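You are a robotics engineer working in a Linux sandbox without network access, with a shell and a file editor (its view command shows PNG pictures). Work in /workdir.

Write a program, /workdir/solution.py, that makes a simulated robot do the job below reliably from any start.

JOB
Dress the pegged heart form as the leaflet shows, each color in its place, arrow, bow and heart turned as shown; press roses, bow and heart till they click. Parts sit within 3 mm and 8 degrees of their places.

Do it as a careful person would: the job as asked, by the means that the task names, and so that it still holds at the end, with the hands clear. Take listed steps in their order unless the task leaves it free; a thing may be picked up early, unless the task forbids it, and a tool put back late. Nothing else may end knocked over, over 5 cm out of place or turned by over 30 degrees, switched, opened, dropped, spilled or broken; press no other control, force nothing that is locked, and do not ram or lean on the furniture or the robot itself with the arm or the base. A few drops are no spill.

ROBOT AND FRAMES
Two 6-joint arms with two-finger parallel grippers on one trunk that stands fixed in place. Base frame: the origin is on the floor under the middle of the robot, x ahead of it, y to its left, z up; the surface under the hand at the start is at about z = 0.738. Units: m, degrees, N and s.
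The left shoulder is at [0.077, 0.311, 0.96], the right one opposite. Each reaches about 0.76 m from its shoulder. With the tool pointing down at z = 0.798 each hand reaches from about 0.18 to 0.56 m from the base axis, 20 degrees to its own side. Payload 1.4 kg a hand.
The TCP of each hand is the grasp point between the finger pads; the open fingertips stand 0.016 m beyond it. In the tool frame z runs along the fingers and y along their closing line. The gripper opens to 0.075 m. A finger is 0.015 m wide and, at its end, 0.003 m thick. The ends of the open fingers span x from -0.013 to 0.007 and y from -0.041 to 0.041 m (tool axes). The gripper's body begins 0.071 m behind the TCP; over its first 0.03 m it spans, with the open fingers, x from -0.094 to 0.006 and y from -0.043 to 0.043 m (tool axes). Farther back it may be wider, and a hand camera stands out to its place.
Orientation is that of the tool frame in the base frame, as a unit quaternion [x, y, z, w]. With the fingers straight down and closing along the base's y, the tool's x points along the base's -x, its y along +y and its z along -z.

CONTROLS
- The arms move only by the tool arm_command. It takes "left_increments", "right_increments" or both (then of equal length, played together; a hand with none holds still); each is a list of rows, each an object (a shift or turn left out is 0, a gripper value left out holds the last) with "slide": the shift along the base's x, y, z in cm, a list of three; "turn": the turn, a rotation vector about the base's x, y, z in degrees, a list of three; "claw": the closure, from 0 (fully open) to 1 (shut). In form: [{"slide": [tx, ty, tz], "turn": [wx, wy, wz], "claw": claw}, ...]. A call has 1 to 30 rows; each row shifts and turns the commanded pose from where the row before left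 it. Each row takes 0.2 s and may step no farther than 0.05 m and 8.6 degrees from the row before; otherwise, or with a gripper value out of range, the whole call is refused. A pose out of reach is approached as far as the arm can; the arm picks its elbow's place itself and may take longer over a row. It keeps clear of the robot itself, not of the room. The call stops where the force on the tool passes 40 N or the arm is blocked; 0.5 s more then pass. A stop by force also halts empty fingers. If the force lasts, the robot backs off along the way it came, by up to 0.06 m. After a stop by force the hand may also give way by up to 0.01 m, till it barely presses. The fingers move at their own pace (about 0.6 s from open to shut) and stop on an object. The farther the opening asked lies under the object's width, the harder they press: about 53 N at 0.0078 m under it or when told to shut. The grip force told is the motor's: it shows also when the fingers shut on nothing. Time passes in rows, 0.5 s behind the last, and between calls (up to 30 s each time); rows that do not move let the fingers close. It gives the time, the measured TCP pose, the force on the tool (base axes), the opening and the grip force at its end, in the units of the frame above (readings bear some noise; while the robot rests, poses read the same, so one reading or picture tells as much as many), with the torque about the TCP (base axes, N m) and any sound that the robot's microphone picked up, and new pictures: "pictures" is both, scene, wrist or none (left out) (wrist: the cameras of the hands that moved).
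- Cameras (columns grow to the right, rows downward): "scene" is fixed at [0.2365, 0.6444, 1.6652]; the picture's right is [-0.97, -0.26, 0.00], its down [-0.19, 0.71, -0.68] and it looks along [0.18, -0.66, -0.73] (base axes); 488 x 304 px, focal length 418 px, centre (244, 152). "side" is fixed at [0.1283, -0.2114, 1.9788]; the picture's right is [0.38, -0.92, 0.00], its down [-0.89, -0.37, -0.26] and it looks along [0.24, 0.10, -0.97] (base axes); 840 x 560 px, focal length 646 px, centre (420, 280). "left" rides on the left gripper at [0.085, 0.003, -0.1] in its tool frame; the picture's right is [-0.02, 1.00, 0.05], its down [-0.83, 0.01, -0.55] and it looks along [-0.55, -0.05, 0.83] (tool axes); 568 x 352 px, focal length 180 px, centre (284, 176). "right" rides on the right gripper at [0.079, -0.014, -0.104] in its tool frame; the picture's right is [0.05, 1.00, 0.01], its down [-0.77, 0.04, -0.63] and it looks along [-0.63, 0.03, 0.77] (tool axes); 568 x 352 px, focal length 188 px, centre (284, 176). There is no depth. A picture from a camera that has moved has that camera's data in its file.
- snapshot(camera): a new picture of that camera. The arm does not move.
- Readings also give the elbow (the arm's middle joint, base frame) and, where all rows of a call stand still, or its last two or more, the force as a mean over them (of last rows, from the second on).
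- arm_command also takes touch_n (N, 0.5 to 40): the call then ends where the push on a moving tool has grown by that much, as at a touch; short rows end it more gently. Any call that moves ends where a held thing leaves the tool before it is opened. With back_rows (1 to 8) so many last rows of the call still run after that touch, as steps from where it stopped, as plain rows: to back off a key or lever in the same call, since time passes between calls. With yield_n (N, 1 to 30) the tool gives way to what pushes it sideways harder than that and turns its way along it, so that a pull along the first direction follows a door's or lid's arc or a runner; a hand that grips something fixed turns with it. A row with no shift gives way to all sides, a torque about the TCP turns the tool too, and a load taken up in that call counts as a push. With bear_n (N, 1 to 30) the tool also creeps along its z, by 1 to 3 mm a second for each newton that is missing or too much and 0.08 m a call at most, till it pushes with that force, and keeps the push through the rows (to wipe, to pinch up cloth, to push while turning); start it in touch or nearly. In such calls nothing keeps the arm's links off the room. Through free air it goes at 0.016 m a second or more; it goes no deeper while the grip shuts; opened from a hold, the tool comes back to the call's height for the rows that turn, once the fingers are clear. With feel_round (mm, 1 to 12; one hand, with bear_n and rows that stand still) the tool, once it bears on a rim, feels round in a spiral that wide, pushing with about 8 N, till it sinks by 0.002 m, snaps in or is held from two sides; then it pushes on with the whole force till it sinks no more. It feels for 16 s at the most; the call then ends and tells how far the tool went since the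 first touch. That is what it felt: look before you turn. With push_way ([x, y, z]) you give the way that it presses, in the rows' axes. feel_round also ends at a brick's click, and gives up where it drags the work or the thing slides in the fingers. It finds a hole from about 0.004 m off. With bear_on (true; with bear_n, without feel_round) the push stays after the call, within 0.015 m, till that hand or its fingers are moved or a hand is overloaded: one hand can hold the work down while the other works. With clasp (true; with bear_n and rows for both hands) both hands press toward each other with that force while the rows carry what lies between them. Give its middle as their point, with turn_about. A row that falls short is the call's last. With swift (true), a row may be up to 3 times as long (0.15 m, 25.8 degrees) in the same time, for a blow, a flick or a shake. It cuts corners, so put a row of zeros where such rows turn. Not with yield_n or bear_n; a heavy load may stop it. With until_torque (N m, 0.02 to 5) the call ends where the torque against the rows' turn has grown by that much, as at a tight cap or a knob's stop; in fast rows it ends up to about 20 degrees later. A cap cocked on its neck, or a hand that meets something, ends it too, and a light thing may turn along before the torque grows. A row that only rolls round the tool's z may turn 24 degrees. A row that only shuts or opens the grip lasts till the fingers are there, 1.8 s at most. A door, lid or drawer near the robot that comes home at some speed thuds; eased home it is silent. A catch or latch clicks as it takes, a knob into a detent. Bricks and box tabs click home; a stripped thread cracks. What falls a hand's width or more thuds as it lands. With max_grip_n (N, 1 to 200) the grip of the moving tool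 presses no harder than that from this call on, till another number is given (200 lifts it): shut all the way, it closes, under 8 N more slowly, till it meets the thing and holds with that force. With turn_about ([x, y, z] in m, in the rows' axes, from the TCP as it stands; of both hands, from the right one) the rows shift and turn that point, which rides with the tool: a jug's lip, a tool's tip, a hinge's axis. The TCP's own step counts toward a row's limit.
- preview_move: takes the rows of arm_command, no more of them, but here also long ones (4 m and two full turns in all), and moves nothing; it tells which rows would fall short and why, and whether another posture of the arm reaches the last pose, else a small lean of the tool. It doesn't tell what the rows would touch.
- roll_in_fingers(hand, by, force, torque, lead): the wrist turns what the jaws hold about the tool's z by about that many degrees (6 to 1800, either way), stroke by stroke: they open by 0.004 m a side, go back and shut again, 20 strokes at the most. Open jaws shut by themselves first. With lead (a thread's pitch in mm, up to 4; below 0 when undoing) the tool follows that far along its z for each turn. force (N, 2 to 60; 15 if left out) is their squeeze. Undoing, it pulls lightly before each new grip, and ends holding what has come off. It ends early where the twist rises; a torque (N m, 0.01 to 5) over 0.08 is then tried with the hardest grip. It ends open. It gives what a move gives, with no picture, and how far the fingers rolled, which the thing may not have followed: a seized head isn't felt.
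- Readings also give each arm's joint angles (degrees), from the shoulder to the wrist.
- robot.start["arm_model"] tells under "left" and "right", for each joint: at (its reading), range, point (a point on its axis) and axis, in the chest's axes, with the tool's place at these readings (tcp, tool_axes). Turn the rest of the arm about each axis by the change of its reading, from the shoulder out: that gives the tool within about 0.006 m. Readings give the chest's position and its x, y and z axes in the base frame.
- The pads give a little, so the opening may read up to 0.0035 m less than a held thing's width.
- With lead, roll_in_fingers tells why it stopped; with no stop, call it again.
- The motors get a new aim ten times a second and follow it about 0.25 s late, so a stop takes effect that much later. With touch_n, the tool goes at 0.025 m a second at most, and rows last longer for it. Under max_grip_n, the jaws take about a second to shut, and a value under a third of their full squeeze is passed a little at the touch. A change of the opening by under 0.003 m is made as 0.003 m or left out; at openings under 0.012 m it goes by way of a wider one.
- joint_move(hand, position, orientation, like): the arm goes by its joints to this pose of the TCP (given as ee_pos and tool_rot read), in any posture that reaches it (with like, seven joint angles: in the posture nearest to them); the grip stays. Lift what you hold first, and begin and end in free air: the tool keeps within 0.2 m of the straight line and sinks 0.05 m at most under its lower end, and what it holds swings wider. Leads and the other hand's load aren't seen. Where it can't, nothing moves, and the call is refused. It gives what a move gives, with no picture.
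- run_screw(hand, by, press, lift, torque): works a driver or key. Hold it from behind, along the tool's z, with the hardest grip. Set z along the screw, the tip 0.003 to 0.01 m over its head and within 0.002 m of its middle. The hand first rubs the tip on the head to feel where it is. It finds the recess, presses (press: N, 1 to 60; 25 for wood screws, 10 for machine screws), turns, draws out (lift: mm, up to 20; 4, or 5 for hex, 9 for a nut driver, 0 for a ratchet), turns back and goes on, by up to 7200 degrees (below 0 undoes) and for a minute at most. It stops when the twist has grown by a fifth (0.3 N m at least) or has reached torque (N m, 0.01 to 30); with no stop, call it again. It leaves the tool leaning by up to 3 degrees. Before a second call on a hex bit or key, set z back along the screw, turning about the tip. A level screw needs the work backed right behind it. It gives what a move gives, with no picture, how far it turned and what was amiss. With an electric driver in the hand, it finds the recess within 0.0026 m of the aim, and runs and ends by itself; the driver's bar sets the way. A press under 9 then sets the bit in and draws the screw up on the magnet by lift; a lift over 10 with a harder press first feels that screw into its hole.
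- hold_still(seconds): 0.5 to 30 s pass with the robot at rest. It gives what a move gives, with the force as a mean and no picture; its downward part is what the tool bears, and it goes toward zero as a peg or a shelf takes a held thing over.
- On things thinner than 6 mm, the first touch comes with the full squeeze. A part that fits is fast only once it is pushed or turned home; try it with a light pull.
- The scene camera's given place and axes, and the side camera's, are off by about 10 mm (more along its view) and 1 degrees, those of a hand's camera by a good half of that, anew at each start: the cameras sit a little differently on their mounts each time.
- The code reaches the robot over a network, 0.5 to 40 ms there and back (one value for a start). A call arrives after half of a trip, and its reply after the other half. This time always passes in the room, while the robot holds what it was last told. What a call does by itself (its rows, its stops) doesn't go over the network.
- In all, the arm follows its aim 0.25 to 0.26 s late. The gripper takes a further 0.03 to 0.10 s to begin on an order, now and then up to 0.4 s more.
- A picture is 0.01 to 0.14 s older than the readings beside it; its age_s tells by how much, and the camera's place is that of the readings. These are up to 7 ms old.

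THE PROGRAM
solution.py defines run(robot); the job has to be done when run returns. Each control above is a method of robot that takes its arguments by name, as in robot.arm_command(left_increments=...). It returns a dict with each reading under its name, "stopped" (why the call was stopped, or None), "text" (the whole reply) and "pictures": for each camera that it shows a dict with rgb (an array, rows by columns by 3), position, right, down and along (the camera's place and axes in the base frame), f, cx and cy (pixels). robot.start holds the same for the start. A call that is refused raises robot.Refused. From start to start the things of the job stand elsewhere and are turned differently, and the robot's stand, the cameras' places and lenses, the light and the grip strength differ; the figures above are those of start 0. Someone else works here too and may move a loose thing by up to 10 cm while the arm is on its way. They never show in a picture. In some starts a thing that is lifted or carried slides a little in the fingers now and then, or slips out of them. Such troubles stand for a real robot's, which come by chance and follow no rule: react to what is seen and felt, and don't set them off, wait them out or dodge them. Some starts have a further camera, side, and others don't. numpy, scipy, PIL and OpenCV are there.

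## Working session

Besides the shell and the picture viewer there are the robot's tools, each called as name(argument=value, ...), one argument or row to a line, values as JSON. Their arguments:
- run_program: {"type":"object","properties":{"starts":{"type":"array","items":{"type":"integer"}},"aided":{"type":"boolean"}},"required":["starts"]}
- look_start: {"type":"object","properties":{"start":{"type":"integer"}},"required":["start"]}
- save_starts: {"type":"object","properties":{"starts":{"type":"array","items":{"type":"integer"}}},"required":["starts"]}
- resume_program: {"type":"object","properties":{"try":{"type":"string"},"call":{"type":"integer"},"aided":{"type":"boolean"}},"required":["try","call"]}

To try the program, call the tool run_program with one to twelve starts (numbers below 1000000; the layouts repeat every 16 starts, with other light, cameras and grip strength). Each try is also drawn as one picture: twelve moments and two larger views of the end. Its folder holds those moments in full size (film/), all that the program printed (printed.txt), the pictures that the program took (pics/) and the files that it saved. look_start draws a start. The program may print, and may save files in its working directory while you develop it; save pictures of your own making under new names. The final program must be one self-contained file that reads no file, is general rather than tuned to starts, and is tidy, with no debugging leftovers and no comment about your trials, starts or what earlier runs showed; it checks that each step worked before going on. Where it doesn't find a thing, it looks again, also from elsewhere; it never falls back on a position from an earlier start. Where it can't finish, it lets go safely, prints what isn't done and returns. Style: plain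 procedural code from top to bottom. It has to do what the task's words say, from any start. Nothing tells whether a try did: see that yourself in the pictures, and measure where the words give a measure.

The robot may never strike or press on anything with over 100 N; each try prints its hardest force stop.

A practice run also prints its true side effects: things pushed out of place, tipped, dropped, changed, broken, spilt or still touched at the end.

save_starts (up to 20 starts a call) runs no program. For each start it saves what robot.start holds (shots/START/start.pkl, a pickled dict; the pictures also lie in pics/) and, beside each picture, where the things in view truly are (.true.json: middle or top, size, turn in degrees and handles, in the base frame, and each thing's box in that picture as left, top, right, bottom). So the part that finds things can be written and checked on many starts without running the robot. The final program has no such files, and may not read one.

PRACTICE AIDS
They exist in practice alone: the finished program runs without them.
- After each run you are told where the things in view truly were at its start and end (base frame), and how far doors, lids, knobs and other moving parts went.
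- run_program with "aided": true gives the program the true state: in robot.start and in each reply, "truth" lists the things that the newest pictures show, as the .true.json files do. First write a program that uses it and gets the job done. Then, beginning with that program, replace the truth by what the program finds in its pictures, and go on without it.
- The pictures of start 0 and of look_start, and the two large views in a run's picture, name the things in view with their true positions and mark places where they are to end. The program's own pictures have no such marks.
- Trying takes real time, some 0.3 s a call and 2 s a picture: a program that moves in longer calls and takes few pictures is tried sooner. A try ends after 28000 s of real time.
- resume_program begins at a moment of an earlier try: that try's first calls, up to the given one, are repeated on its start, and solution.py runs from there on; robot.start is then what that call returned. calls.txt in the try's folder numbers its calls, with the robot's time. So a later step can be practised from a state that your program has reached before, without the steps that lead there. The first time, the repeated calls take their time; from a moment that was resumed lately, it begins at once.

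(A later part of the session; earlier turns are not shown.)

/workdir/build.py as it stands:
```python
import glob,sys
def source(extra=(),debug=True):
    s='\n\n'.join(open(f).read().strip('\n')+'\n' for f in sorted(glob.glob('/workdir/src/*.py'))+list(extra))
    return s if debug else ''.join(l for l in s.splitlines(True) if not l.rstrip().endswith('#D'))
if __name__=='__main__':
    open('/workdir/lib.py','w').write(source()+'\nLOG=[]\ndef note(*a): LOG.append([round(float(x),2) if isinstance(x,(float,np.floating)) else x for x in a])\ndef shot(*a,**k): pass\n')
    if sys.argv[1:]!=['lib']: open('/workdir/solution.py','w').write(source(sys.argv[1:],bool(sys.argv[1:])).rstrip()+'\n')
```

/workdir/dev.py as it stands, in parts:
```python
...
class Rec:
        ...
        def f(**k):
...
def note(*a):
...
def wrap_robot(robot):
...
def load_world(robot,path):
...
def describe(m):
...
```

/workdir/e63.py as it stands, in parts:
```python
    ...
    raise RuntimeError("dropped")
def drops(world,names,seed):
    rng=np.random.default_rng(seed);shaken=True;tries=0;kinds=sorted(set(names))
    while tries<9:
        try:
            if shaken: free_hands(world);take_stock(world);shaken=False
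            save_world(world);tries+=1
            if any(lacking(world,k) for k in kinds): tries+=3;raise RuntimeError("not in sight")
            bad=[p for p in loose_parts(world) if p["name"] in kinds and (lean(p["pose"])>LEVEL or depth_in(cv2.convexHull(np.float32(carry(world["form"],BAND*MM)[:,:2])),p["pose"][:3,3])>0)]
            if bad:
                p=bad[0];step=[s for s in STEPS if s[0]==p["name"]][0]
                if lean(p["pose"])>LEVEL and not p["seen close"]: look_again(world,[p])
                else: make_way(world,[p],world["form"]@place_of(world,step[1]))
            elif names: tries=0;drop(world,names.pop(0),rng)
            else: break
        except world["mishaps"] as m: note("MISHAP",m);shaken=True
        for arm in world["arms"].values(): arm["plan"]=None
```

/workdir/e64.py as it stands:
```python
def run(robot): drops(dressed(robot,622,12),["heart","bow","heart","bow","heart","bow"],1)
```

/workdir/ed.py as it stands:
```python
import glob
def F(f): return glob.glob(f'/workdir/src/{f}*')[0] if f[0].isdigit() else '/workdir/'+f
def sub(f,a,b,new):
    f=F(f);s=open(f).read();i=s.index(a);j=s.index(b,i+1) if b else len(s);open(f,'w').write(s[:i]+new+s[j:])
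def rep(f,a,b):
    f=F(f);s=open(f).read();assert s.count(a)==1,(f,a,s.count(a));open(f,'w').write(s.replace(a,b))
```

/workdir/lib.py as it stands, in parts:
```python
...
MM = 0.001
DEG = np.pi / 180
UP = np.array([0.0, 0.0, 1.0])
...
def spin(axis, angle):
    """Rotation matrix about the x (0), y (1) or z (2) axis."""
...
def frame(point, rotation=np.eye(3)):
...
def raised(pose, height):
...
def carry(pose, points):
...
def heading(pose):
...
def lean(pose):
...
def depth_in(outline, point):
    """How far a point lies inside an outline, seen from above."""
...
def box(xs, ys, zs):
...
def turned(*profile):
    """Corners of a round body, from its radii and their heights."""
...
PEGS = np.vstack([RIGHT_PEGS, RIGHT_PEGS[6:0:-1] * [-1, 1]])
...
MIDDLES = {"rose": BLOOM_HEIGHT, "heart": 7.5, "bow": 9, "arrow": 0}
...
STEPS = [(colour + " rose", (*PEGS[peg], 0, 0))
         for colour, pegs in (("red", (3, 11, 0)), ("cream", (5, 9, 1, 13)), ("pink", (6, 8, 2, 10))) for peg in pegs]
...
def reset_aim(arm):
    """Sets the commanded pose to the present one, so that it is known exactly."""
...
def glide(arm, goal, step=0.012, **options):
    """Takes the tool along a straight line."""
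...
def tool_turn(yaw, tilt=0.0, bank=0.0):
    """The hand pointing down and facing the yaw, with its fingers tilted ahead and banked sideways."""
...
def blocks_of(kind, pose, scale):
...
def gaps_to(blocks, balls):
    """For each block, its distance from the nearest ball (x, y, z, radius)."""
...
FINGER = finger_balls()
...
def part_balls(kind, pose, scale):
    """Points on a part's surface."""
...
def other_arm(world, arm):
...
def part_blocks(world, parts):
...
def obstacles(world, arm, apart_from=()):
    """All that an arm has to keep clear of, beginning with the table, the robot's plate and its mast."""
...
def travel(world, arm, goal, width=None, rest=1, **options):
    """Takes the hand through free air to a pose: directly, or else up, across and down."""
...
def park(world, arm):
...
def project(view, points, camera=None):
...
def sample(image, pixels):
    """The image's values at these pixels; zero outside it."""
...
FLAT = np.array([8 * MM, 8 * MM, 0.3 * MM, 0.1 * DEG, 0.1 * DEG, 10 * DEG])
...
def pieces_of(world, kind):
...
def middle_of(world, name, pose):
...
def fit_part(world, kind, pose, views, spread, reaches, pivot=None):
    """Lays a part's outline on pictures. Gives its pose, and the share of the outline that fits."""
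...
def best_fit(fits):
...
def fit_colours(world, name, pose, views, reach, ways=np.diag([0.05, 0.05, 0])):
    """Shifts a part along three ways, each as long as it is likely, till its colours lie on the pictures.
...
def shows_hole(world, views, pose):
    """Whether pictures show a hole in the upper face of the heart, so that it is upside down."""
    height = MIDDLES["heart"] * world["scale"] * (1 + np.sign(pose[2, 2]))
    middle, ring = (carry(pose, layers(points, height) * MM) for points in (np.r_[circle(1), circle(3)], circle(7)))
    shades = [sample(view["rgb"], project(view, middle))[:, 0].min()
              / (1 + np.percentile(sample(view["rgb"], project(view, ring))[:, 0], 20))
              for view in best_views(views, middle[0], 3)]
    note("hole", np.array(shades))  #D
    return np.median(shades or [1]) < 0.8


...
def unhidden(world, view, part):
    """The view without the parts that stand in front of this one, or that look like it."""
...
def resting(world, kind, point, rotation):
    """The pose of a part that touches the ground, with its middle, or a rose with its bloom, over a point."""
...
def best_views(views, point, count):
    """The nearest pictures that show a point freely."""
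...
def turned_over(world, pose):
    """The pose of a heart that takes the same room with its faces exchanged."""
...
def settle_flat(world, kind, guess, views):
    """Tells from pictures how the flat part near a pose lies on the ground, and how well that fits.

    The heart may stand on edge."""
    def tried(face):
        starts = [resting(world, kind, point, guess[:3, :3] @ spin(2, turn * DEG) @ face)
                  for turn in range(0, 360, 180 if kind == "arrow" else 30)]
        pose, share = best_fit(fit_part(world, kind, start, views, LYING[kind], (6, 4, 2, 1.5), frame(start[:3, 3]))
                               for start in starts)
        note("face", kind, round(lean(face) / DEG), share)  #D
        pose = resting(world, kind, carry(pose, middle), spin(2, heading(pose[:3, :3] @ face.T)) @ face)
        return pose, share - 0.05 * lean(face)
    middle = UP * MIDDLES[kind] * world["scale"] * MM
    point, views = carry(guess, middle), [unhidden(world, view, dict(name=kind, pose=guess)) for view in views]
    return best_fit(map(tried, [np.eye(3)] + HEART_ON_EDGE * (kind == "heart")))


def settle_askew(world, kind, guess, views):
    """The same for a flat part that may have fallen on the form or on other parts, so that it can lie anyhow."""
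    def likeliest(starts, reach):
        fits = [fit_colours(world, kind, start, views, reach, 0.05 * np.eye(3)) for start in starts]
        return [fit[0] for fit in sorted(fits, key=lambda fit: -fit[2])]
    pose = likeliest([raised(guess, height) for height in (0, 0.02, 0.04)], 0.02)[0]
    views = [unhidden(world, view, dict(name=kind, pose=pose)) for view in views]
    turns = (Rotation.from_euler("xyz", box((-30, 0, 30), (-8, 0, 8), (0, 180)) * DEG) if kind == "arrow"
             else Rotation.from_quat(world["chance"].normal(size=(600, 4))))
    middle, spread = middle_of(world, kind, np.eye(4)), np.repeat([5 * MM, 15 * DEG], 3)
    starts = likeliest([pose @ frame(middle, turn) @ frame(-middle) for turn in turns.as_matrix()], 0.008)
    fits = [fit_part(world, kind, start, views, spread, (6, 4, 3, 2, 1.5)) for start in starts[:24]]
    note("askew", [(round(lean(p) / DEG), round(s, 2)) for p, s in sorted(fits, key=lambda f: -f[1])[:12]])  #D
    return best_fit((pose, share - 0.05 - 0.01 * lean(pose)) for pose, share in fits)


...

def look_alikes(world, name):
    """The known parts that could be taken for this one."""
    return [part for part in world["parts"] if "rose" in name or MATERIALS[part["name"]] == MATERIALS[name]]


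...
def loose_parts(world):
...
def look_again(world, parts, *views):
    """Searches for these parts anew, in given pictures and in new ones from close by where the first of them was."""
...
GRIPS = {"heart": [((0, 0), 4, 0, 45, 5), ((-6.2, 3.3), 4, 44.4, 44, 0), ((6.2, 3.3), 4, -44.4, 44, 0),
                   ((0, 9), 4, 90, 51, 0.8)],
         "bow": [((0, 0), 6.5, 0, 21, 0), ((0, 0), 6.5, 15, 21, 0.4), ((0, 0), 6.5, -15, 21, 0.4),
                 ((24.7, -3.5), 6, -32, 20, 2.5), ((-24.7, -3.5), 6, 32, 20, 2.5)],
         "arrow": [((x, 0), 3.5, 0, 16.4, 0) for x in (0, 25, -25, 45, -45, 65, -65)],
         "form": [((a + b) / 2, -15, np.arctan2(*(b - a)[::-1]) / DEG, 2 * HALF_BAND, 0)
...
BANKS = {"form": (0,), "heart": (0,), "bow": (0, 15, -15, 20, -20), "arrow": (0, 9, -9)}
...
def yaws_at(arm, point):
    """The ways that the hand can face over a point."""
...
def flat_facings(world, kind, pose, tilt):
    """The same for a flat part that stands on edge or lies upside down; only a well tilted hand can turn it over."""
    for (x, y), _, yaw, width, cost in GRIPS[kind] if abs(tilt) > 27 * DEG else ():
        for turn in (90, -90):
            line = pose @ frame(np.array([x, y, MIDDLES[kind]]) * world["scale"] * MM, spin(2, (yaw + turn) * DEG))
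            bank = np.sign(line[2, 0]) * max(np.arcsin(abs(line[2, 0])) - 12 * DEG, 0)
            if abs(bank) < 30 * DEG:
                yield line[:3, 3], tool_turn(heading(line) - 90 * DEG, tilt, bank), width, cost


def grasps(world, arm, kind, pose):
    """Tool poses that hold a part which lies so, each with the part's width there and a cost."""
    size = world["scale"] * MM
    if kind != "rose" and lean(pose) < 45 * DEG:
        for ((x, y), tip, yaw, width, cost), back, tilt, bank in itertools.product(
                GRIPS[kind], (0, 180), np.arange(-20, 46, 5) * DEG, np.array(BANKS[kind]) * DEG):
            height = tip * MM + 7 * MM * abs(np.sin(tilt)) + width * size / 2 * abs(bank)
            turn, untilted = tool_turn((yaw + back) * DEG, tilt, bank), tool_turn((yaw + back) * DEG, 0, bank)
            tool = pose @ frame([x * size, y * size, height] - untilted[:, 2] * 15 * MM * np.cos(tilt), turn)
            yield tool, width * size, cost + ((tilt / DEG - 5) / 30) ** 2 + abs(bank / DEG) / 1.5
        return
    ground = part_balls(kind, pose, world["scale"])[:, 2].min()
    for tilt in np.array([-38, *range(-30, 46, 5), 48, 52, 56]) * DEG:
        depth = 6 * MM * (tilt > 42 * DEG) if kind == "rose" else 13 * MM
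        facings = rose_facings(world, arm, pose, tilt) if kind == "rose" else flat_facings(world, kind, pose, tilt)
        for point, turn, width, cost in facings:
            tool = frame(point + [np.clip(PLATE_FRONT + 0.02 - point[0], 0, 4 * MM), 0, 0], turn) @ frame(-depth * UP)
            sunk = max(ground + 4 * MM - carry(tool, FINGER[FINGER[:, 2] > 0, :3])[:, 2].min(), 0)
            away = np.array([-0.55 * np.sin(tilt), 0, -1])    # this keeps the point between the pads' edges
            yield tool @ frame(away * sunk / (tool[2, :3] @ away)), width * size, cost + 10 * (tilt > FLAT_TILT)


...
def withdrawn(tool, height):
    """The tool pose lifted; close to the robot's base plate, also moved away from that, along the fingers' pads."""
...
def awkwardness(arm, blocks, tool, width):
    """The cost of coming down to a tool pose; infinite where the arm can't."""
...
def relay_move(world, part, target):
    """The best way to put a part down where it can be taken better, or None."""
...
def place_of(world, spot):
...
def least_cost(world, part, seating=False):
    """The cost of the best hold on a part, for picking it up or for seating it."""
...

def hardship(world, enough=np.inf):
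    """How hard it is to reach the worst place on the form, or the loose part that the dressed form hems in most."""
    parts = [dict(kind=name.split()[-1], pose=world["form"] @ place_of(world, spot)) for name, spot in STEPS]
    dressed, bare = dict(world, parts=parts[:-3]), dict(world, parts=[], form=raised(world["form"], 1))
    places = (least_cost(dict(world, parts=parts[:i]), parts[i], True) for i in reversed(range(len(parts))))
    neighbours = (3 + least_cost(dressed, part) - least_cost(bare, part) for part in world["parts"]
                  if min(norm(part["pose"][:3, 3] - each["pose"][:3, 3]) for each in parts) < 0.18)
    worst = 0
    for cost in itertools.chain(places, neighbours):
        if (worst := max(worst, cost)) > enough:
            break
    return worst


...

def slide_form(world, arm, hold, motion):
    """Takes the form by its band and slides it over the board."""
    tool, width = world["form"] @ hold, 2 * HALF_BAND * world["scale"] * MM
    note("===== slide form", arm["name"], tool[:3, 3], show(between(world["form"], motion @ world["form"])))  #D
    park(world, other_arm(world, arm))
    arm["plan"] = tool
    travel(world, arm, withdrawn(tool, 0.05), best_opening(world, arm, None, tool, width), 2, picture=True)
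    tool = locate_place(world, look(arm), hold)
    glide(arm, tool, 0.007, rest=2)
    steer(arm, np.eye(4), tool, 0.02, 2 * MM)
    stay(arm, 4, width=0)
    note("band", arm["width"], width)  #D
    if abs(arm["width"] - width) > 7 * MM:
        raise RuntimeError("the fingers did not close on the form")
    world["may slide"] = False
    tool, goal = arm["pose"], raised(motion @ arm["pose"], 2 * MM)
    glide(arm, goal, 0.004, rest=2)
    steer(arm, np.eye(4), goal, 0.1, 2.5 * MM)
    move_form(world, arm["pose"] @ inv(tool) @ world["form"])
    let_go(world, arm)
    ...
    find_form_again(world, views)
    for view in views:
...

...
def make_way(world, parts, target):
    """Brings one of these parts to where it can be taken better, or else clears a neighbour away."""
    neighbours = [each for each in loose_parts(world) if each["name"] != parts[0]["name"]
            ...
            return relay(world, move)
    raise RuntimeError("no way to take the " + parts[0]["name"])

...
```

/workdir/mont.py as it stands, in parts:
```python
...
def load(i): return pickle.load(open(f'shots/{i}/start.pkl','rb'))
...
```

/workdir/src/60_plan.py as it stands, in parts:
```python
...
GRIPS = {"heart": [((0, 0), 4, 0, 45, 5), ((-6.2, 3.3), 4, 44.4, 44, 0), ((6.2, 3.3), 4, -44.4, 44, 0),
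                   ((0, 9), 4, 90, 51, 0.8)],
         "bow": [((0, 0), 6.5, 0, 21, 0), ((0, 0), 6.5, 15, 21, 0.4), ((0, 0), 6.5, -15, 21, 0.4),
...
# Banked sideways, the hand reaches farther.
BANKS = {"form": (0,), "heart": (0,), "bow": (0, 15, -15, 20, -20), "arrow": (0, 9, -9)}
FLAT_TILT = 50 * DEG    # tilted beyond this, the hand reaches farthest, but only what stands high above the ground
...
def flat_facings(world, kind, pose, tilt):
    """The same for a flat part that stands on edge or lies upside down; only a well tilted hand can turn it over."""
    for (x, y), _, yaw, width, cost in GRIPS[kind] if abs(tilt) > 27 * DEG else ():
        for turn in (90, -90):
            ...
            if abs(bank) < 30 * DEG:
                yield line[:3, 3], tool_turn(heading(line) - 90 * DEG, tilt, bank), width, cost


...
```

View /workdir/v/m.png

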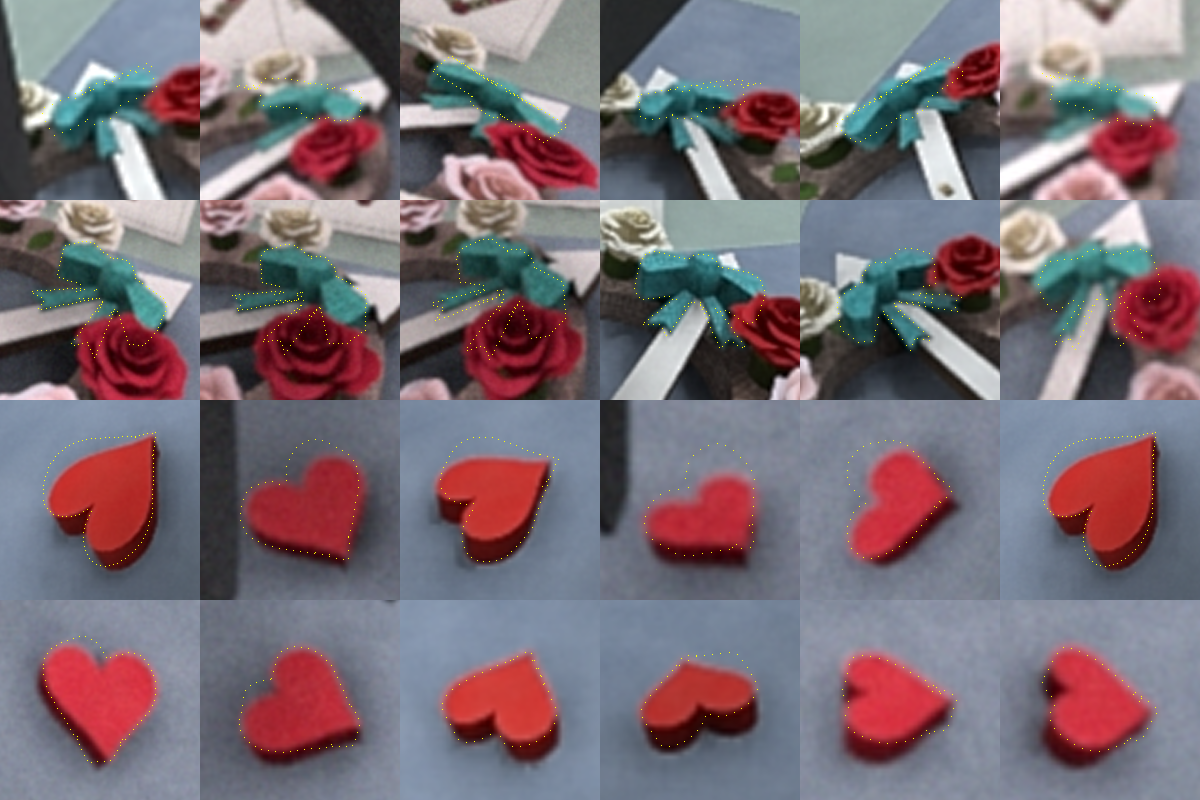

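```bash
cd /workdir && cat > _e.py <<'EOF'
from ed import *
sub('55','def settle_askew(','def look_alikes(','''def askew_fits(world, kind, guess, views):
    """The ways in which, by the pictures, a flat part may lie that has fallen on the form or on other parts."""
    def likeliest(starts, reach):
        fits = [fit_colours(world, kind, start, views, reach, 0.05 * np.eye(3)) for start in starts]
        return [fit[0] for fit in sorted(fits, key=lambda fit: -fit[2])]
    pose = likeliest([raised(guess, height) for height in (0, 0.02, 0.04)], 0.02)[0]
    views = [unhidden(world, view, dict(name=kind, pose=pose)) for view in views]
    turns = (Rotation.from_euler("xyz", box((-30, 0, 30), (-8, 0, 8), (0, 180)) * DEG) if kind == "arrow"
             else Rotation.from_quat(world["chance"].normal(0, [0.7, 0.7, 1, 1], (600, 4))))
    middle, spread = middle_of(world, kind, np.eye(4)), np.repeat([5 * MM, 15 * DEG], 3)
    starts = likeliest([pose @ frame(middle, turn) @ frame(-middle) for turn in turns.as_matrix()], 0.008)
    return [fit_part(world, kind, start, views, spread, (6, 4, 4, 3, 3))[0] for start in [pose] + starts[:24]]


def settle(world, kind, guess, views):
    """Tells from pictures how the flat part near a pose lies."""
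    def merit(pose):
        seen, spread = [unhidden(world, view, dict(name=kind, pose=pose)) for view in views], FLAT.clip(0, 0.1 * DEG)
        shares = [fit_part(world, kind, pose, [view], spread, (3, 1.5))[1] for view in seen]
        return np.mean(shares) + fit_colours(world, kind, pose, seen, 0.004)[1] - 0.03 * lean(pose)
    pose = settle_flat(world, kind, guess, views)
    others = blocks_of("form", world["form"], world["scale"]) + part_blocks(world, world["parts"])
    if views and gaps_to(others, part_balls(kind, pose, world["scale"])).min() < 3 * MM:
        fits = [(pose, merit(pose) + 0.1)] + [(each, merit(each)) for each in askew_fits(world, kind, guess, views)]
        note("askew", [(round(lean(p) / DEG), round(float(s), 2)) for p, s in fits[:1] + sorted(fits[1:], key=lambda f: -f[1])[:7]])  #D
        pose = best_fit(fits)[0]
    if kind == "heart" and abs(pose[2, 2]) > 0.6 and shows_hole(world, views, pose) != (pose[2, 2] < 0):
        return turned_over(world, pose)
    return pose


''')
rep('55','''lies on the ground, and how well that fits.

    The heart may stand on edge."""''','''lies on the ground; the heart may stand on edge."""''')
rep('55','HEART_ON_EDGE * (kind == "heart")))','HEART_ON_EDGE * (kind == "heart")))[0]')
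rep('55','''        seen, spread = [unhidden(world, view, dict(name=kind, pose=pose)) for view in views], FLAT.clip(0, 0.1 * DEG)
        shares = [fit_part(world, kind, pose, [view], spread, (3, 1.5))[1] for view in seen]''','''        seen = [unhidden(world, view, dict(name=kind, pose=pose)) for view in views]
        shares = [fit_part(world, kind, pose, [view], np.repeat([2 * MM, 0.5 * DEG], 3), (3, 1.5))[1] for view in seen]''')
EOF
python3 _e.py; python3 build.py dev.py e63.py e64.py; python3 q103.py runs/047_start6024/f0{052,066,086,106}bow.pkl
```

```text
4/f0052bow.pkl 6 true [60.2 -3.4 79.2] -94.0 2 mine [60.6  -4.58 79.93] 98 52 8 s [0.17] [[(0, -0.19), (52, 0.94), (55, 0.93), (144, 0.92), (42, 0.92)]]
4/f0066bow.pkl 6 true [60.2 -3.4 79.2] -94.0 2 mine [60.91 -4.56 79.5 ] -96 2 10 s [0.24] [[(0, 1.11), (2, 1.16), (2, 1.16), (43, 1.05), (51, 1.02)]]
4/f0086bow.pkl 6 true [60.2 -3.4 79.2] -94.0 2 mine [61.51 -4.38 78.64] -96 0 10 s [0.22] [[(0, 1.11), (5, 1.08), (2, 1.05), (2, 1.05), (1, 1.05)]]
4/f0106bow.pkl 6 true [60.2 -3.4 79.2] -94.0 2 mine [61.08 -4.56 79.33] -94 3 9 s [0.29] [[(0, 1.2), (3, 1.22), (3, 1.21), (3, 1.21), (3, 1.21)]]
```

resume_program(
  try="044_start6024",
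  call=622,
  aided=true,
)

```text
start 6024: the program ran to its end; ended at 2522 s after 525 calls; force stops 0; side effects: none; picture: runs/048_start6024/film.png
truly, at the start (base frame, m): pegged heart form middle [0.491, 0.018, 0.767], turned -46.0 degrees; cupid arrow middle [0.651, -0.314, 0.763], turned 42.0 degrees; pop-on rose middle [0.325, 0.244, 0.771], turned 23.0 degrees; pop-on rose middle [0.586, 0.499, 0.762], turned 129.0 degrees; pop-on rose middle [0.191, 0.282, 0.771], turned -170.0 degrees; pop-on rose middle [0.24, 0.217, 0.771], turned -21.0 degrees; pop-on rose middle [0.308, 0.17, 0.771], turned -161.0 degrees; pop-on rose middle [0.267, 0.12, 0.771], turned -36.0 degrees; pop-on rose middle [0.437, 0.274, 0.771], turned 74.0 degrees; pop-on rose middle [0.332, 0.32, 0.771], turned -150.0 degrees; pop-on rose middle [0.322, 0.432, 0.762], turned -146.0 degrees; pop-on rose middle [0.496, 0.413, 0.762], turned -56.0 degrees; pop-on rose middle [0.255, 0.331, 0.771], turned -20.0 degrees; ribbon bow middle [0.661, -0.145, 0.761], turned -80.0 degrees; pop-on heart middle [0.473, -0.213, 0.76], turned -28.0 degrees; wreath project board middle [0.483, 0.021, 0.748], turned -60.0 degrees
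truly, at the end (base frame, m): pegged heart form middle [0.481, 0.006, 0.767], turned -52.0 degrees; cupid arrow middle [0.503, -0.009, 0.783], turned -27.0 degrees; pop-on rose middle [0.557, -0.088, 0.792], turned -28.0 degrees; pop-on rose middle [0.407, 0.102, 0.792], turned 45.0 degrees; pop-on rose middle [0.385, -0.07, 0.792], turned -158.0 degrees; pop-on rose middle [0.392, -0.012, 0.792], turned -26.0 degrees; pop-on rose middle [0.629, -0.011, 0.792], turned 164.0 degrees; pop-on rose middle [0.442, -0.077, 0.792], turned -115.0 degrees; pop-on rose middle [0.499, 0.154, 0.792], turned 69.0 degrees; pop-on rose middle [0.546, 0.122, 0.792], turned -171.0 degrees; pop-on rose middle [0.5, -0.083, 0.792], turned -133.0 degrees; pop-on rose middle [0.609, 0.041, 0.792], turned -125.0 degrees; pop-on rose middle [0.443, 0.145, 0.792], turned 81.0 degrees; ribbon bow middle [0.317, 0.231, 0.761], turned -94.0 degrees; pop-on heart middle [0.463, -0.025, 0.76], turned -102.0 degrees; wreath project board middle [0.483, 0.021, 0.748], turned -60.0 degrees
```

```bash
cd /workdir && grep -E "=====|MISHAP|TRUE|found|GONE|reply|drawn|lifted" runs/048_start6024/log.txt | tr -s ' ' | cut -c1-130 | head -100
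```

```text
[52 1468] TRUE bow [60.2 -3.4 79.2] -94.0 2
[52 1468] found bow [61.26 -4.72 78.72] -98 1 0.4254
[52 1468] TRUE heart [ 47.3 -21.3 76. ] -28.0 0
[52 1468] found heart [ 45.85 -22.68 75.61] -54 0 0.6582
[52 1468] ===== relay bow [61.26 -4.72] R tilt44>45 roll37>4 w21 x-0 bank1 =11.5 [31.45 11.5 ] 0.0
[56 1496] GONE ['bow']
[71 1528] TRUE bow [60.2 -3.4 79.2] -94.0 2
[71 1528] found bow [62.24 -4.1 77.64] -96 0 0.4893
[71 1528] ===== relay bow [62.24 -4.1 ] R tilt43>43 roll42>15 w21 x-1 bank-15 =26.6 [32.48 14.32] 0.0
[75 1568] GONE ['bow']
[90 1601] TRUE bow [60.2 -3.4 79.2] -94.0 2
[90 1601] found bow [61.53 -4.96 78.43] -96 1 0.6103
[90 1601] ===== relay bow [61.53 -4.96] R tilt38>38 roll21>16 w20 x27 bank16 =28.5 [31.06 25.99] 0.0
[94 1630] GONE ['bow']
[109 1664] TRUE bow [60.2 -3.4 79.2] -94.0 2
[109 1664] found bow [60.78 -5.11 78.69] -96 5 0.5188
[109 1664] ===== relay bow [60.78 -5.11] R tilt44>45 roll37>-13 w21 x-0 bank5 =15.1 [32.44 15.83] 0.0
[113 1700] GONE ['bow']
[128 1733] TRUE bow [60.2 -3.4 79.2] -94.0 2
[128 1733] found bow [60.5 -5.09 78.93] -101 4 0.4723
[128 1733] ===== relay bow [60.5 -5.09] R tilt42>45 roll33>-2 w21 x-0 bank2 =11.4 [33.33 21.12] 0.0
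[138 1779] drawn out [ 25.98 -15. 3. 0. 0. 0. ] 0.005 0.0118
[140 1782] reply: ['right hand out of reach, approached as far as the arm can: row 2 (row 2: the arm is stretched; short by 0.013 
[141 1782] lifted 1.8966
[155 1812] lifted 2.6689
[158 1819] ===== DROP heart [46.17 -7.39 86.72]
[158 1819] MISHAP dropped
[179 1864] TRUE heart [46.3 -2.5 76. ] -102.0 180
[179 1864] found heart [46.43 -3.18 77.13] -79 180 0.8946
[227 1951] TRUE bow [31.7 23.1 76.1] -94.0 0
[227 1951] found bow [33.13 22.48 75.61] -96 0 0.7661
[227 1951] TRUE heart [46.3 -2.5 76. ] -102.0 180
[227 1951] found heart [46.62 -3.02 75.61] 102 0 0.5371
[227 1951] MISHAP no way to take the heart
[277 2040] TRUE bow [31.7 23.1 76.1] -94.0 0
[277 2040] found bow [33.19 22.66 75.61] -96 0 0.7819
[277 2040] TRUE heart [46.3 -2.5 76. ] -102.0 180
[277 2040] found heart [46.6 -3.07 75.61] 102 0 0.6146
[277 2040] MISHAP no way to take the heart
[327 2127] TRUE bow [31.7 23.1 76.1] -94.0 0
[327 2127] found bow [33.21 22.67 75.61] -96 0 0.777
[327 2127] TRUE heart [46.3 -2.5 76. ] -102.0 180
[327 2127] found heart [46.41 -3.19 77.13] -77 180 0.584
[341 2164] TRUE heart [46.3 -2.5 76. ] -102.0 180
[341 2164] found heart [46.51 -3.2 77.13] -78 180 0.5989
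[341 2164] MISHAP no way to take the heart
[389 2245] TRUE bow [31.7 23.1 76.1] -94.0 0
[389 2245] found bow [33.15 22.58 75.61] -96 0 0.7757
[389 2245] TRUE heart [46.3 -2.5 76. ] -102.0 180
[389 2245] found heart [46.46 -3.25 77.13] -78 180 0.5802
[403 2283] TRUE heart [46.3 -2.5 76. ] -102.0 180
[403 2283] found heart [46.79 -3.37 75.61] 100 0 0.5195
[403 2283] MISHAP no way to take the heart
[449 2360] TRUE bow [31.7 23.1 76.1] -94.0 0
[449 2360] found bow [33.25 22.68 75.61] -96 0 0.7871
[449 2360] TRUE heart [46.3 -2.5 76. ] -102.0 180
[449 2360] found heart [46.27 -3.5 77.13] -80 180 0.5777
[463 2403] TRUE heart [46.3 -2.5 76. ] -102.0 180
[463 2403] found heart [46.47 -3.28 77.13] -79 180 0.6293
[463 2403] MISHAP no way to take the heart
[509 2484] TRUE bow [31.7 23.1 76.1] -94.0 0
[509 2484] found bow [33.23 22.53 75.61] -96 0 0.7755
[509 2484] TRUE heart [46.3 -2.5 76. ] -102.0 180
[509 2484] found heart [46.39 -3.27 77.13] -76 180 0.6587
[523 2522] TRUE heart [46.3 -2.5 76. ] -102.0 180
[523 2522] found heart [46.4 -3.25 77.13] -78 180 0.465
```

```bash
cd /workdir && python3 build.py lib && ls runs/035_start*/ -d | tr '\n' ' '; cat > q104.py <<'EOF'
from W import *
import lib,collections
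from multiprocessing import Pool
def one(d):
    rng=np.random.default_rng(3);res=[]
    fs=sorted(glob.glob(d+'/w*.pkl'),key=lambda f:int(f.split('/w')[-1][:-4]));w=pickle.load(open(fs[-1],'rb'))
    for a in w['arms'].values(): a['failures']=[]
    allp=[dict(name=s[0],kind=s[0].split()[-1],step=s,place=place_of(w,s[1]),pose=w["form"]@place_of(w,s[1])) for s in STEPS]
    for name,tilt,n in (('heart',0,13),('heart',180,13),('bow',0,12),('pink rose',0,8),('pink rose',62,8),('pink rose',180,8)):
        kind=name.split()[-1];w['parts']=allp[:n];B=blocks_of('form',w['form'],w['scale'])+part_blocks(w,w['parts']);k=0
        if sys.argv[1:] and kind not in sys.argv: continue
        while k<6:
            q=rng.uniform([-110,-90],[110,100]);p=carry(w['form'],np.r_[q,0]*MM)
            if depth_in(np.float32(PEGS),q)<25: continue
            pose=resting(w,kind,p,spin(2,rng.uniform(0,7))@spin(1,tilt*DEG));pts=carry(pose,np.vstack([c for _,c in pieces_of(w,kind)]))
            g=gaps_to(B,np.c_[pts,np.zeros(len(pts))]).min()
            if not 0<g<.012: continue
            k+=1;part=dict(name=name,kind=kind,pose=pose);res.append((name,tilt,least_cost(dict(w,parts=w['parts']+[part]),part)<100))
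    return res
if __name__=='__main__':
    R=collections.defaultdict(list)
    for r in Pool(2).map(one,sorted(glob.glob('runs/036_start*'))):
        for n,t,ok in r: R[n,t].append(ok)
    for k,v in R.items(): print(k,np.mean(v).round(2),np.reshape(v,(-1,6)).sum(1))
EOF
time python3 q104.py
```

```text
runs/035_start1610/ runs/035_start3000/ runs/035_start3002/ runs/035_start3018/ runs/035_start3024/ runs/035_start3026/ runs/035_start3027/ runs/035_start3028/ runs/035_start3029/ runs/035_start3031/ runs/035_start3033/ runs/035_start3037/ ('heart', 0) 0.64 [2 4 3 4 3 5 5 4 3 5 3 5]
('heart', 180) 0.43 [3 3 3 3 3 2 2 3 3 2 1 3]
('bow', 0) 0.9 [5 6 5 5 5 5 6 6 5 6 5 6]
('pink rose', 0) 0.76 [6 4 5 4 6 6 4 4 5 4 3 4]
('pink rose', 62) 0.86 [4 6 6 6 4 4 6 6 4 6 4 6]
('pink rose', 180) 1.0 [6 6 6 6 6 6 6 6 6 6 6 6]
real	1m16.575s
user	2m26.130s
sys	0m0.209s
```

```bash
cd /workdir && cat > _e.py <<'EOF'
from ed import *
rep('60','''                   ((0, 9), 4, 90, 51, 0.8)],''','''                   ((0, 9), 4, 90, 51, 0.8), ((0, 9.7), 6, 67, 49, 12), ((0, 9.7), 6, -67, 49, 12),
                   ((-8.5, -0.4), 6, 20.7, 48, 14), ((8.5, -0.4), 6, -20.7, 48, 14)],''')
rep('60',' if abs(tilt) > 27 * DEG else ():',':')
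rep('60','''                yield line[:3, 3], tool_turn(heading(line) - 90 * DEG, tilt, bank), width, cost
''','''                facing = tool_turn(heading(line) - 90 * DEG, tilt, bank)
                yield line[:3, 3], facing, width, cost + 20 * (abs(tilt) < 27 * DEG)
''')
EOF
python3 _e.py; python3 build.py lib; python3 q104.py heart; sed -i 's/"heart": (0,), "bow"/"heart": (0, 10, -10), "bow"/' src/60_plan.py;  python3 build.py lib; python3 q104.py heart
```

```text
('heart', 0) 0.76 [4 5 4 5 4 5 5 4 4 5 4 6]
('heart', 180) 0.5 [3 3 3 4 3 2 2 3 3 3 3 4]
('heart', 0) 0.89 [5 6 4 6 4 6 6 6 4 6 5 6]
('heart', 180) 0.5 [3 3 3 4 3 2 2 3 3 3 3 4]
```

```bash
cd /workdir && cat > _e.py <<'EOF'
from ed import *
sub('60','    for (x, y), _, yaw, width, cost in GRIPS[kind]','def grasps','''    for ((x, y), _, yaw, width, cost), turn, bank in itertools.product(GRIPS[kind], (90, -90), BANKS[kind]):
        line = pose @ frame(np.array([x, y, MIDDLES[kind]]) * world["scale"] * MM, spin(2, (yaw + turn) * DEG))
        slope = np.sign(line[2, 0]) * max(np.arcsin(abs(line[2, 0])) / DEG - 12, 0)
        if abs(slope + bank) < 30:
            facing = tool_turn(heading(line) - 90 * DEG, tilt, (slope + bank) * DEG)
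            yield line[:3, 3], facing, width, cost + abs(bank) + 20 * (abs(tilt) < 27 * DEG)


''')
sub('55','''        fits = [(pose, merit(pose) + 0.1)]''','''    if kind == "heart" and abs(''','''        fits = [(each, merit(each)) for each in askew_fits(world, kind, guess, views)]
        note("askew", [(round(lean(p) / DEG), round(float(s), 2)) for p, s in [(pose, merit(pose))] + sorted(fits, key=lambda f: -f[1])[:7]])  #D
        aloft = abs((middle_of(world, kind, best_fit(fits)[0]) - middle_of(world, kind, pose))[2]) > 5 * MM
        pose = best_fit(fits + [(pose, merit(pose) + (-0.1 if aloft else 0.1))])[0]
''')
EOF
python3 _e.py; python3 build.py lib; python3 q104.py heart; grep hole runs/048_start6024/log.txt | tail -12;  rm -f v/m.png; python3 q103.py runs/048_start6024/f0{071}bow.pkl runs/048_start6024/f0{179,227,403}heart.pkl 2>&1 | tail -3;  python3 q103.py runs/048_start6024/f0071bow.pkl runs/048_start6024/f0{179,227,403}heart.pkl
```

```text
('heart', 0) 0.89 [5 6 4 6 4 6 6 6 4 6 5 6]
('heart', 180) 0.67 [4 3 5 4 3 3 2 3 5 5 6 5]
[165 1832] hole [0.98]
[179 1864] hole [0.32 0.26 0.26]
[227 1951] hole [0.85 1.1  1.09]
[277 2040] hole [0.85 1.   1.11]
[327 2127] hole [0.86 0.68 0.72]
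[341 2164] hole [0.48 0.54 0.78]
[389 2245] hole [0.8  0.68 0.86]
[403 2283] hole [0.83 0.77 0.88]
[449 2360] hole [0.84 0.73 0.67]
[463 2403] hole [0.5  0.63 0.61]
[509 2484] hole [0.79 0.72 0.69]
[523 2522] hole [0.66 0.53 0.72]
    w,kind,guess,views,t=pickle.load(open(f,'rb'));lib.LOG.clear();t0=time.time()
                                     ~~~~^^^^^^^^
FileNotFoundError: [Errno 2] No such file or directory: 'runs/048_start6024/f0{071}bow.pkl'
4/f0071bow.pkl 6 true [60.2 -3.4 79.2] -94.0 2 mine [61.66 -4.05 78.64] -96 0 11 s [0.32] [[(0, 1.01), (6, 1.03), (4, 1.0), (59, 0.93), (55, 0.92)]]
f0179heart.pkl 4 true [46.3 -2.5 76. ] -102.0 180 mine [45.54 -3.35 76.37] -79 180 6 s [0.83, 0.18, 0.17, 0.18] [[(0, 1.57), (2, 1.59), (2, 1.59), (2, 1.59), (2, 1.59)]]
f0227heart.pkl 6 true [46.3 -2.5 76. ] -102.0 180 mine [45.73 -3.21 76.37] 102 0 1 s [0.45, 0.32, 0.31, 0.29] []
f0403heart.pkl 6 true [46.3 -2.5 76. ] -102.0 180 mine [45.9  -3.53 76.37] 100 0 1 s [0.5, 0.18, 0.17, 0.14] []
```

View /workdir/v/m.png

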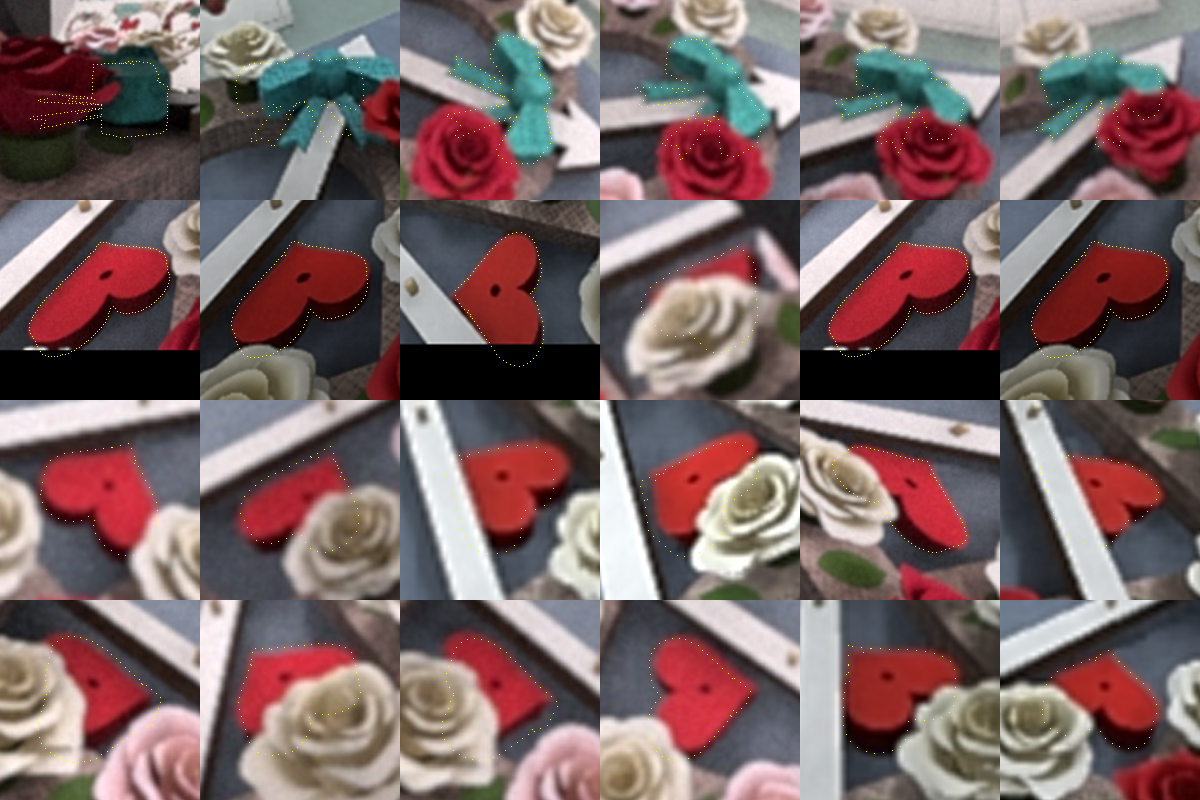

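```bash
cd /workdir && cat > _e.py <<'EOF'
from ed import *
rep('50','''    shades = [sample''','''    views = [view for view in views if sample(view["free"], project(view, ring)).min() > 0.9][:3]
    shades = [sample''')
rep('50','''[:, 0], 20))
              for view in best_views(views, middle[0], 3)]''','''[:, 0], 20)) for view in views]''')
rep('55','''    if kind == "heart" and abs(pose[2, 2])''','''    views = [unhidden(world, view, dict(name=kind, pose=pose)) for view in views]
    if kind == "heart" and abs(pose[2, 2])''')
EOF
python3 _e.py; python3 build.py lib; python3 q103.py runs/048_start6024/f0{227,277,403}heart.pkl; cat > q105.py <<'EOF'
from W import *
for f in sys.argv[2:]:
    w=pickle.load(open(f,'rb'));p=[p for p in loose_parts(w) if p['kind']==sys.argv[1]][0];t=time.time()
    m=relay_move(w,p,w['form']@place_of(w,[s for s in STEPS if s[0]==p['name']][0][1]));print(f,round(lean(p['pose'])/DEG),m and (describe(m),round(lean(m['goal'])/DEG)),round(time.time()-t))
EOF
python3 q105.py heart runs/048_start6024/w{227,277,341,403,463,523}.pkl
```

```text
f0227heart.pkl 6 true [46.3 -2.5 76. ] -102.0 180 mine [45.73 -3.21 76.37] 102 0 1 s [0.45, 0.32, 0.31, 0.29] []
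f0277heart.pkl 6 true [46.3 -2.5 76. ] -102.0 180 mine [45.71 -3.26 76.37] 102 0 1 s [0.47, 0.32, 0.3, 0.27] []
f0403heart.pkl 6 true [46.3 -2.5 76. ] -102.0 180 mine [45.9  -3.53 76.37] 100 0 1 s [0.5, 0.18, 0.17, 0.14] []
runs/048_start6024/w227.pkl 0 None 1
runs/048_start6024/w277.pkl 0 None 1
runs/048_start6024/w341.pkl 180 ('heart [46.51 -3.2 ] L tilt-0>0 roll-78>18 w45 x-6 bank0 =74.4', 180) 37
runs/048_start6024/w403.pkl 0 None 1
runs/048_start6024/w463.pkl 180 None 1Traceback (most recent call last):
  File "/workdir/q105.py", line 3, in <module>
    w=pickle.load(open(f,'rb'));p=[p for p in loose_parts(w) if p['kind']==sys.argv[1]][0];t=time.time()
                  ~~~~^^^^^^^^
FileNotFoundError: [Errno 2] No such file or directory: 'runs/048_start6024/w523.pkl'
```

```bash
cd /workdir && cat > _e.py <<'EOF'
from ed import *
rep('50','np.median(shades or [1]) < 0.8','np.minimum(shades or [1], 1).mean() < 0.8')
rep('60','''def hardship(''','''def drag_move(world, part):
    """The best way to draw a part that is hemmed in to where it can be taken: arm, tool pose and shift; or None."""
    others, moves = dict(world, parts=[each for each in world["parts"] if each is not part]), []
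    corners = carry(part["pose"], np.vstack([corners for _, corners in pieces_of(world, part["kind"])]))
    top, balls = np.r_[corners[:, :2].mean(0), corners[:, 2].max()], np.c_[corners + 5 * MM * UP, 0 * corners[:, 0]]
    for shift in turned((0.012, 0), (0.024, 0))[::2]:
        cost = least_cost(others, dict(part, pose=frame(shift) @ part["pose"]))
        for arm in world["arms"].values() if cost < 100 else ():
            blocks = obstacles(others, arm, world["arms"].values())
            room = gaps_to(blocks, balls + np.r_[shift, 0]).min()
            for yaw, tilt in itertools.product(yaws_at(arm, top)[::2], (0, 15, 30)) if room > 0 else ():
                tool = frame(top, tool_turn(yaw, tilt * DEG)) @ frame(-FINGER[0, 2] * UP)
                extra = sum(awkwardness(arm, blocks, each, 0) for each in (tool, frame(shift) @ tool))
                moves += [(cost + extra, arm, tool, shift)] * bool(extra < np.inf)
    return min(moves, key=lambda move: move[0])[1:] if moves else None


def hardship(''')
rep('70','''def slide_form(''','''def drag(world, part, arm, tool, shift):
    """Draws a part over the board under the shut fingertips."""
    note("===== drag", part["name"], arm["name"], tool[:3, 3] * 100, shift / MM)  #D
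    park(world, other_arm(world, arm))
    arm["plan"], pressing = tool, raised(tool, -8 * MM)
    travel(world, arm, withdrawn(tool, 0.05), 0)
    glide(arm, pressing, 0.005)
    glide(arm, frame(1.2 * shift) @ pressing, 0.004)
    glide(arm, withdrawn(arm["pose"], 0.06))
    look_again(world, [part])


def slide_form(''')
rep('80','''or else clears a neighbour away."""''','''or clears a neighbour away, or else drags it."""''')
rep('80','''    raise RuntimeError("no way to take''','''    if move := drag_move(world, parts[0]):
        return drag(world, parts[0], *move)
    raise RuntimeError("no way to take''')
EOF
python3 _e.py; cat > e65.py <<'EOF'
def run(robot):
    robot=wrap_robot(robot);world=load_world(robot,'/workdir/runs/048_start6024/w227.pkl')
    for a in world["arms"].values(): reset_aim(a)
    look_again(world,[p for p in loose_parts(world) if p["kind"]=="heart"])
    drops(world,["bow","heart","bow","heart","bow"],2,False)
EOF
sed -i 's/def drops(world,names,seed):/def drops(world,names,seed,shaken=True):/; s/rng=np.random.default_rng(seed);shaken=True;/rng=np.random.default_rng(seed);/; s/while tries<9:/while tries<14:/; s/except world\["mishaps"\] as m: note("MISHAP",m);shaken=True/except world["mishaps"] as m: note("MISHAP",m);shaken=True;tries+=2/' e63.py; python3 build.py dev.py e63.py e65.py
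```

```text
(no output)
```

resume_program(
  try="048_start6024",
  call=805,
  aided=true,
)

```text
start 6024: the program ran to its end; ended at 2840 s after 286 calls; force stops 0; side effects: none; picture: runs/049_start6024/film.png
truly, at the start (base frame, m): pegged heart form middle [0.491, 0.018, 0.767], turned -46.0 degrees; cupid arrow middle [0.651, -0.314, 0.763], turned 42.0 degrees; pop-on rose middle [0.325, 0.244, 0.771], turned 23.0 degrees; pop-on rose middle [0.586, 0.499, 0.762], turned 129.0 degrees; pop-on rose middle [0.191, 0.282, 0.771], turned -170.0 degrees; pop-on rose middle [0.24, 0.217, 0.771], turned -21.0 degrees; pop-on rose middle [0.308, 0.17, 0.771], turned -161.0 degrees; pop-on rose middle [0.267, 0.12, 0.771], turned -36.0 degrees; pop-on rose middle [0.437, 0.274, 0.771], turned 74.0 degrees; pop-on rose middle [0.332, 0.32, 0.771], turned -150.0 degrees; pop-on rose middle [0.322, 0.432, 0.762], turned -146.0 degrees; pop-on rose middle [0.496, 0.413, 0.762], turned -56.0 degrees; pop-on rose middle [0.255, 0.331, 0.771], turned -20.0 degrees; ribbon bow middle [0.661, -0.145, 0.761], turned -80.0 degrees; pop-on heart middle [0.473, -0.213, 0.76], turned -28.0 degrees; wreath project board middle [0.483, 0.021, 0.748], turned -60.0 degrees
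truly, at the end (base frame, m): pegged heart form middle [0.481, 0.006, 0.767], turned -52.0 degrees; cupid arrow middle [0.503, -0.009, 0.783], turned -27.0 degrees; pop-on rose middle [0.557, -0.088, 0.792], turned -28.0 degrees; pop-on rose middle [0.407, 0.102, 0.792], turned 45.0 degrees; pop-on rose middle [0.385, -0.07, 0.792], turned -158.0 degrees; pop-on rose middle [0.392, -0.013, 0.792], turned -26.0 degrees; pop-on rose middle [0.629, -0.011, 0.792], turned 164.0 degrees; pop-on rose middle [0.442, -0.077, 0.792], turned -115.0 degrees; pop-on rose middle [0.499, 0.154, 0.792], turned 69.0 degrees; pop-on rose middle [0.546, 0.122, 0.792], turned -171.0 degrees; pop-on rose middle [0.5, -0.083, 0.792], turned -133.0 degrees; pop-on rose middle [0.609, 0.041, 0.792], turned -125.0 degrees; pop-on rose middle [0.443, 0.145, 0.792], turned 81.0 degrees; ribbon bow middle [0.317, 0.231, 0.761], turned -94.0 degrees; pop-on heart middle [0.472, -0.029, 0.76], turned -103.0 degrees; wreath project board middle [0.483, 0.021, 0.748], turned -60.0 degrees
```

```bash
cd /workdir && grep -E "=====|MISHAP|TRUE|found|GONE|reply|drawn" runs/049_start6024/log.txt | tr -s ' ' | cut -c1-120 | head -120
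```

```text
[18 1914] TRUE heart [46.3 -2.5 76. ] -102.0 180
[18 1914] found heart [46.43 -3.22 77.13] -80 180 0.4501
[18 1914] MISHAP no way to take the heart
[66 2022] TRUE bow [31.7 23.1 76.1] -94.0 0
[66 2022] found bow [33.11 22.47 75.61] -96 0 0.7881
[66 2022] TRUE heart [46.3 -2.5 76. ] -102.0 180
[66 2022] found heart [46.33 -3.34 77.13] -79 180 0.6341
[81 2064] TRUE heart [46.3 -2.5 76. ] -102.0 180
[81 2064] found heart [46.75 -3.2 77.13] -78 180 0.5448
[81 2064] ===== drag heart right [45.46 -3.29 78.68] [-10.39 -6. 0. ]
[102 2145] TRUE heart [46.3 -2.5 76. ] -102.0 180
[102 2145] found heart [46.55 -3.33 77.13] -80 180 0.5793
[102 2145] ===== relay heart [46.55 -3.33] L tilt5>5 roll-81>-31 w45 x-7 bank0 =69.0 [47.43 27.99] 180.0
[104 2180] GONE ['heart']
[121 2225] TRUE heart [46.3 -2.5 76. ] -102.0 180
[121 2225] found heart [46.53 -3.16 77.13] -79 180 0.3363
[121 2225] ===== drag heart left [44.94 -2.92 78.52] [ 6. -10.39 0. ]
[142 2305] TRUE heart [46.5 -2.7 76. ] -102.0 180
[142 2305] found heart [46.54 -3.47 77.13] -77 180 0.6422
[142 2305] ===== relay heart [46.54 -3.47] L tilt10>10 roll-80>-54 w45 x-8 bank0 =64.8 [30.18 6.48] 180.0
[144 2341] GONE ['heart']
[161 2385] TRUE heart [46.5 -2.7 76. ] -102.0 180
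[161 2385] found heart [46.68 -3.45 77.13] -79 180 0.2847
[161 2385] ===== drag heart left [45.09 -3.23 78.52] [10.39 -6. 0. ]
[182 2466] TRUE heart [46.7 -2.9 76. ] -102.0 180
[182 2466] found heart [46.74 -3.81 75.61] 102 0 0.4614
[182 2466] ===== relay heart [46.74 -3.81] L tilt25>25 roll-85>53 w45 x6 bank0 =12.7 [44.06 25.29] 0.0
[184 2491] GONE ['heart']
[202 2531] TRUE heart [46.7 -2.9 76. ] -102.0 180
[202 2531] found heart [46.95 -3.53 77.13] -80 180 0.3757
[202 2531] ===== drag heart right [45.65 -3.59 78.68] [-12. 0. 0.]
[223 2609] TRUE heart [46.7 -2.9 76. ] -102.0 180
[223 2609] found heart [44.41 -2.94 75.61] -134 0 0.3011
[223 2609] ===== drag heart right [44.67 -3.46 78.68] [10.39 -6. 0. ]
[244 2684] TRUE heart [47.2 -2.8 76. ] -103.0 180
[244 2684] found heart [47.41 -3.54 77.13] -78 180 0.6156
[244 2684] ===== drag heart left [45.82 -3.32 78.52] [-10.39 -6. 0. ]
[265 2761] TRUE heart [47.2 -2.8 76. ] -103.0 180
[265 2761] found heart [47.4 -3.54 77.13] -80 180 0.4882
[265 2761] ===== drag heart left [45.81 -3.29 78.52] [-10.39 -6. 0. ]
[286 2840] TRUE heart [47.2 -2.9 76. ] -103.0 180
[286 2840] found heart [47.29 -3.67 77.13] -80 180 0.4389
```

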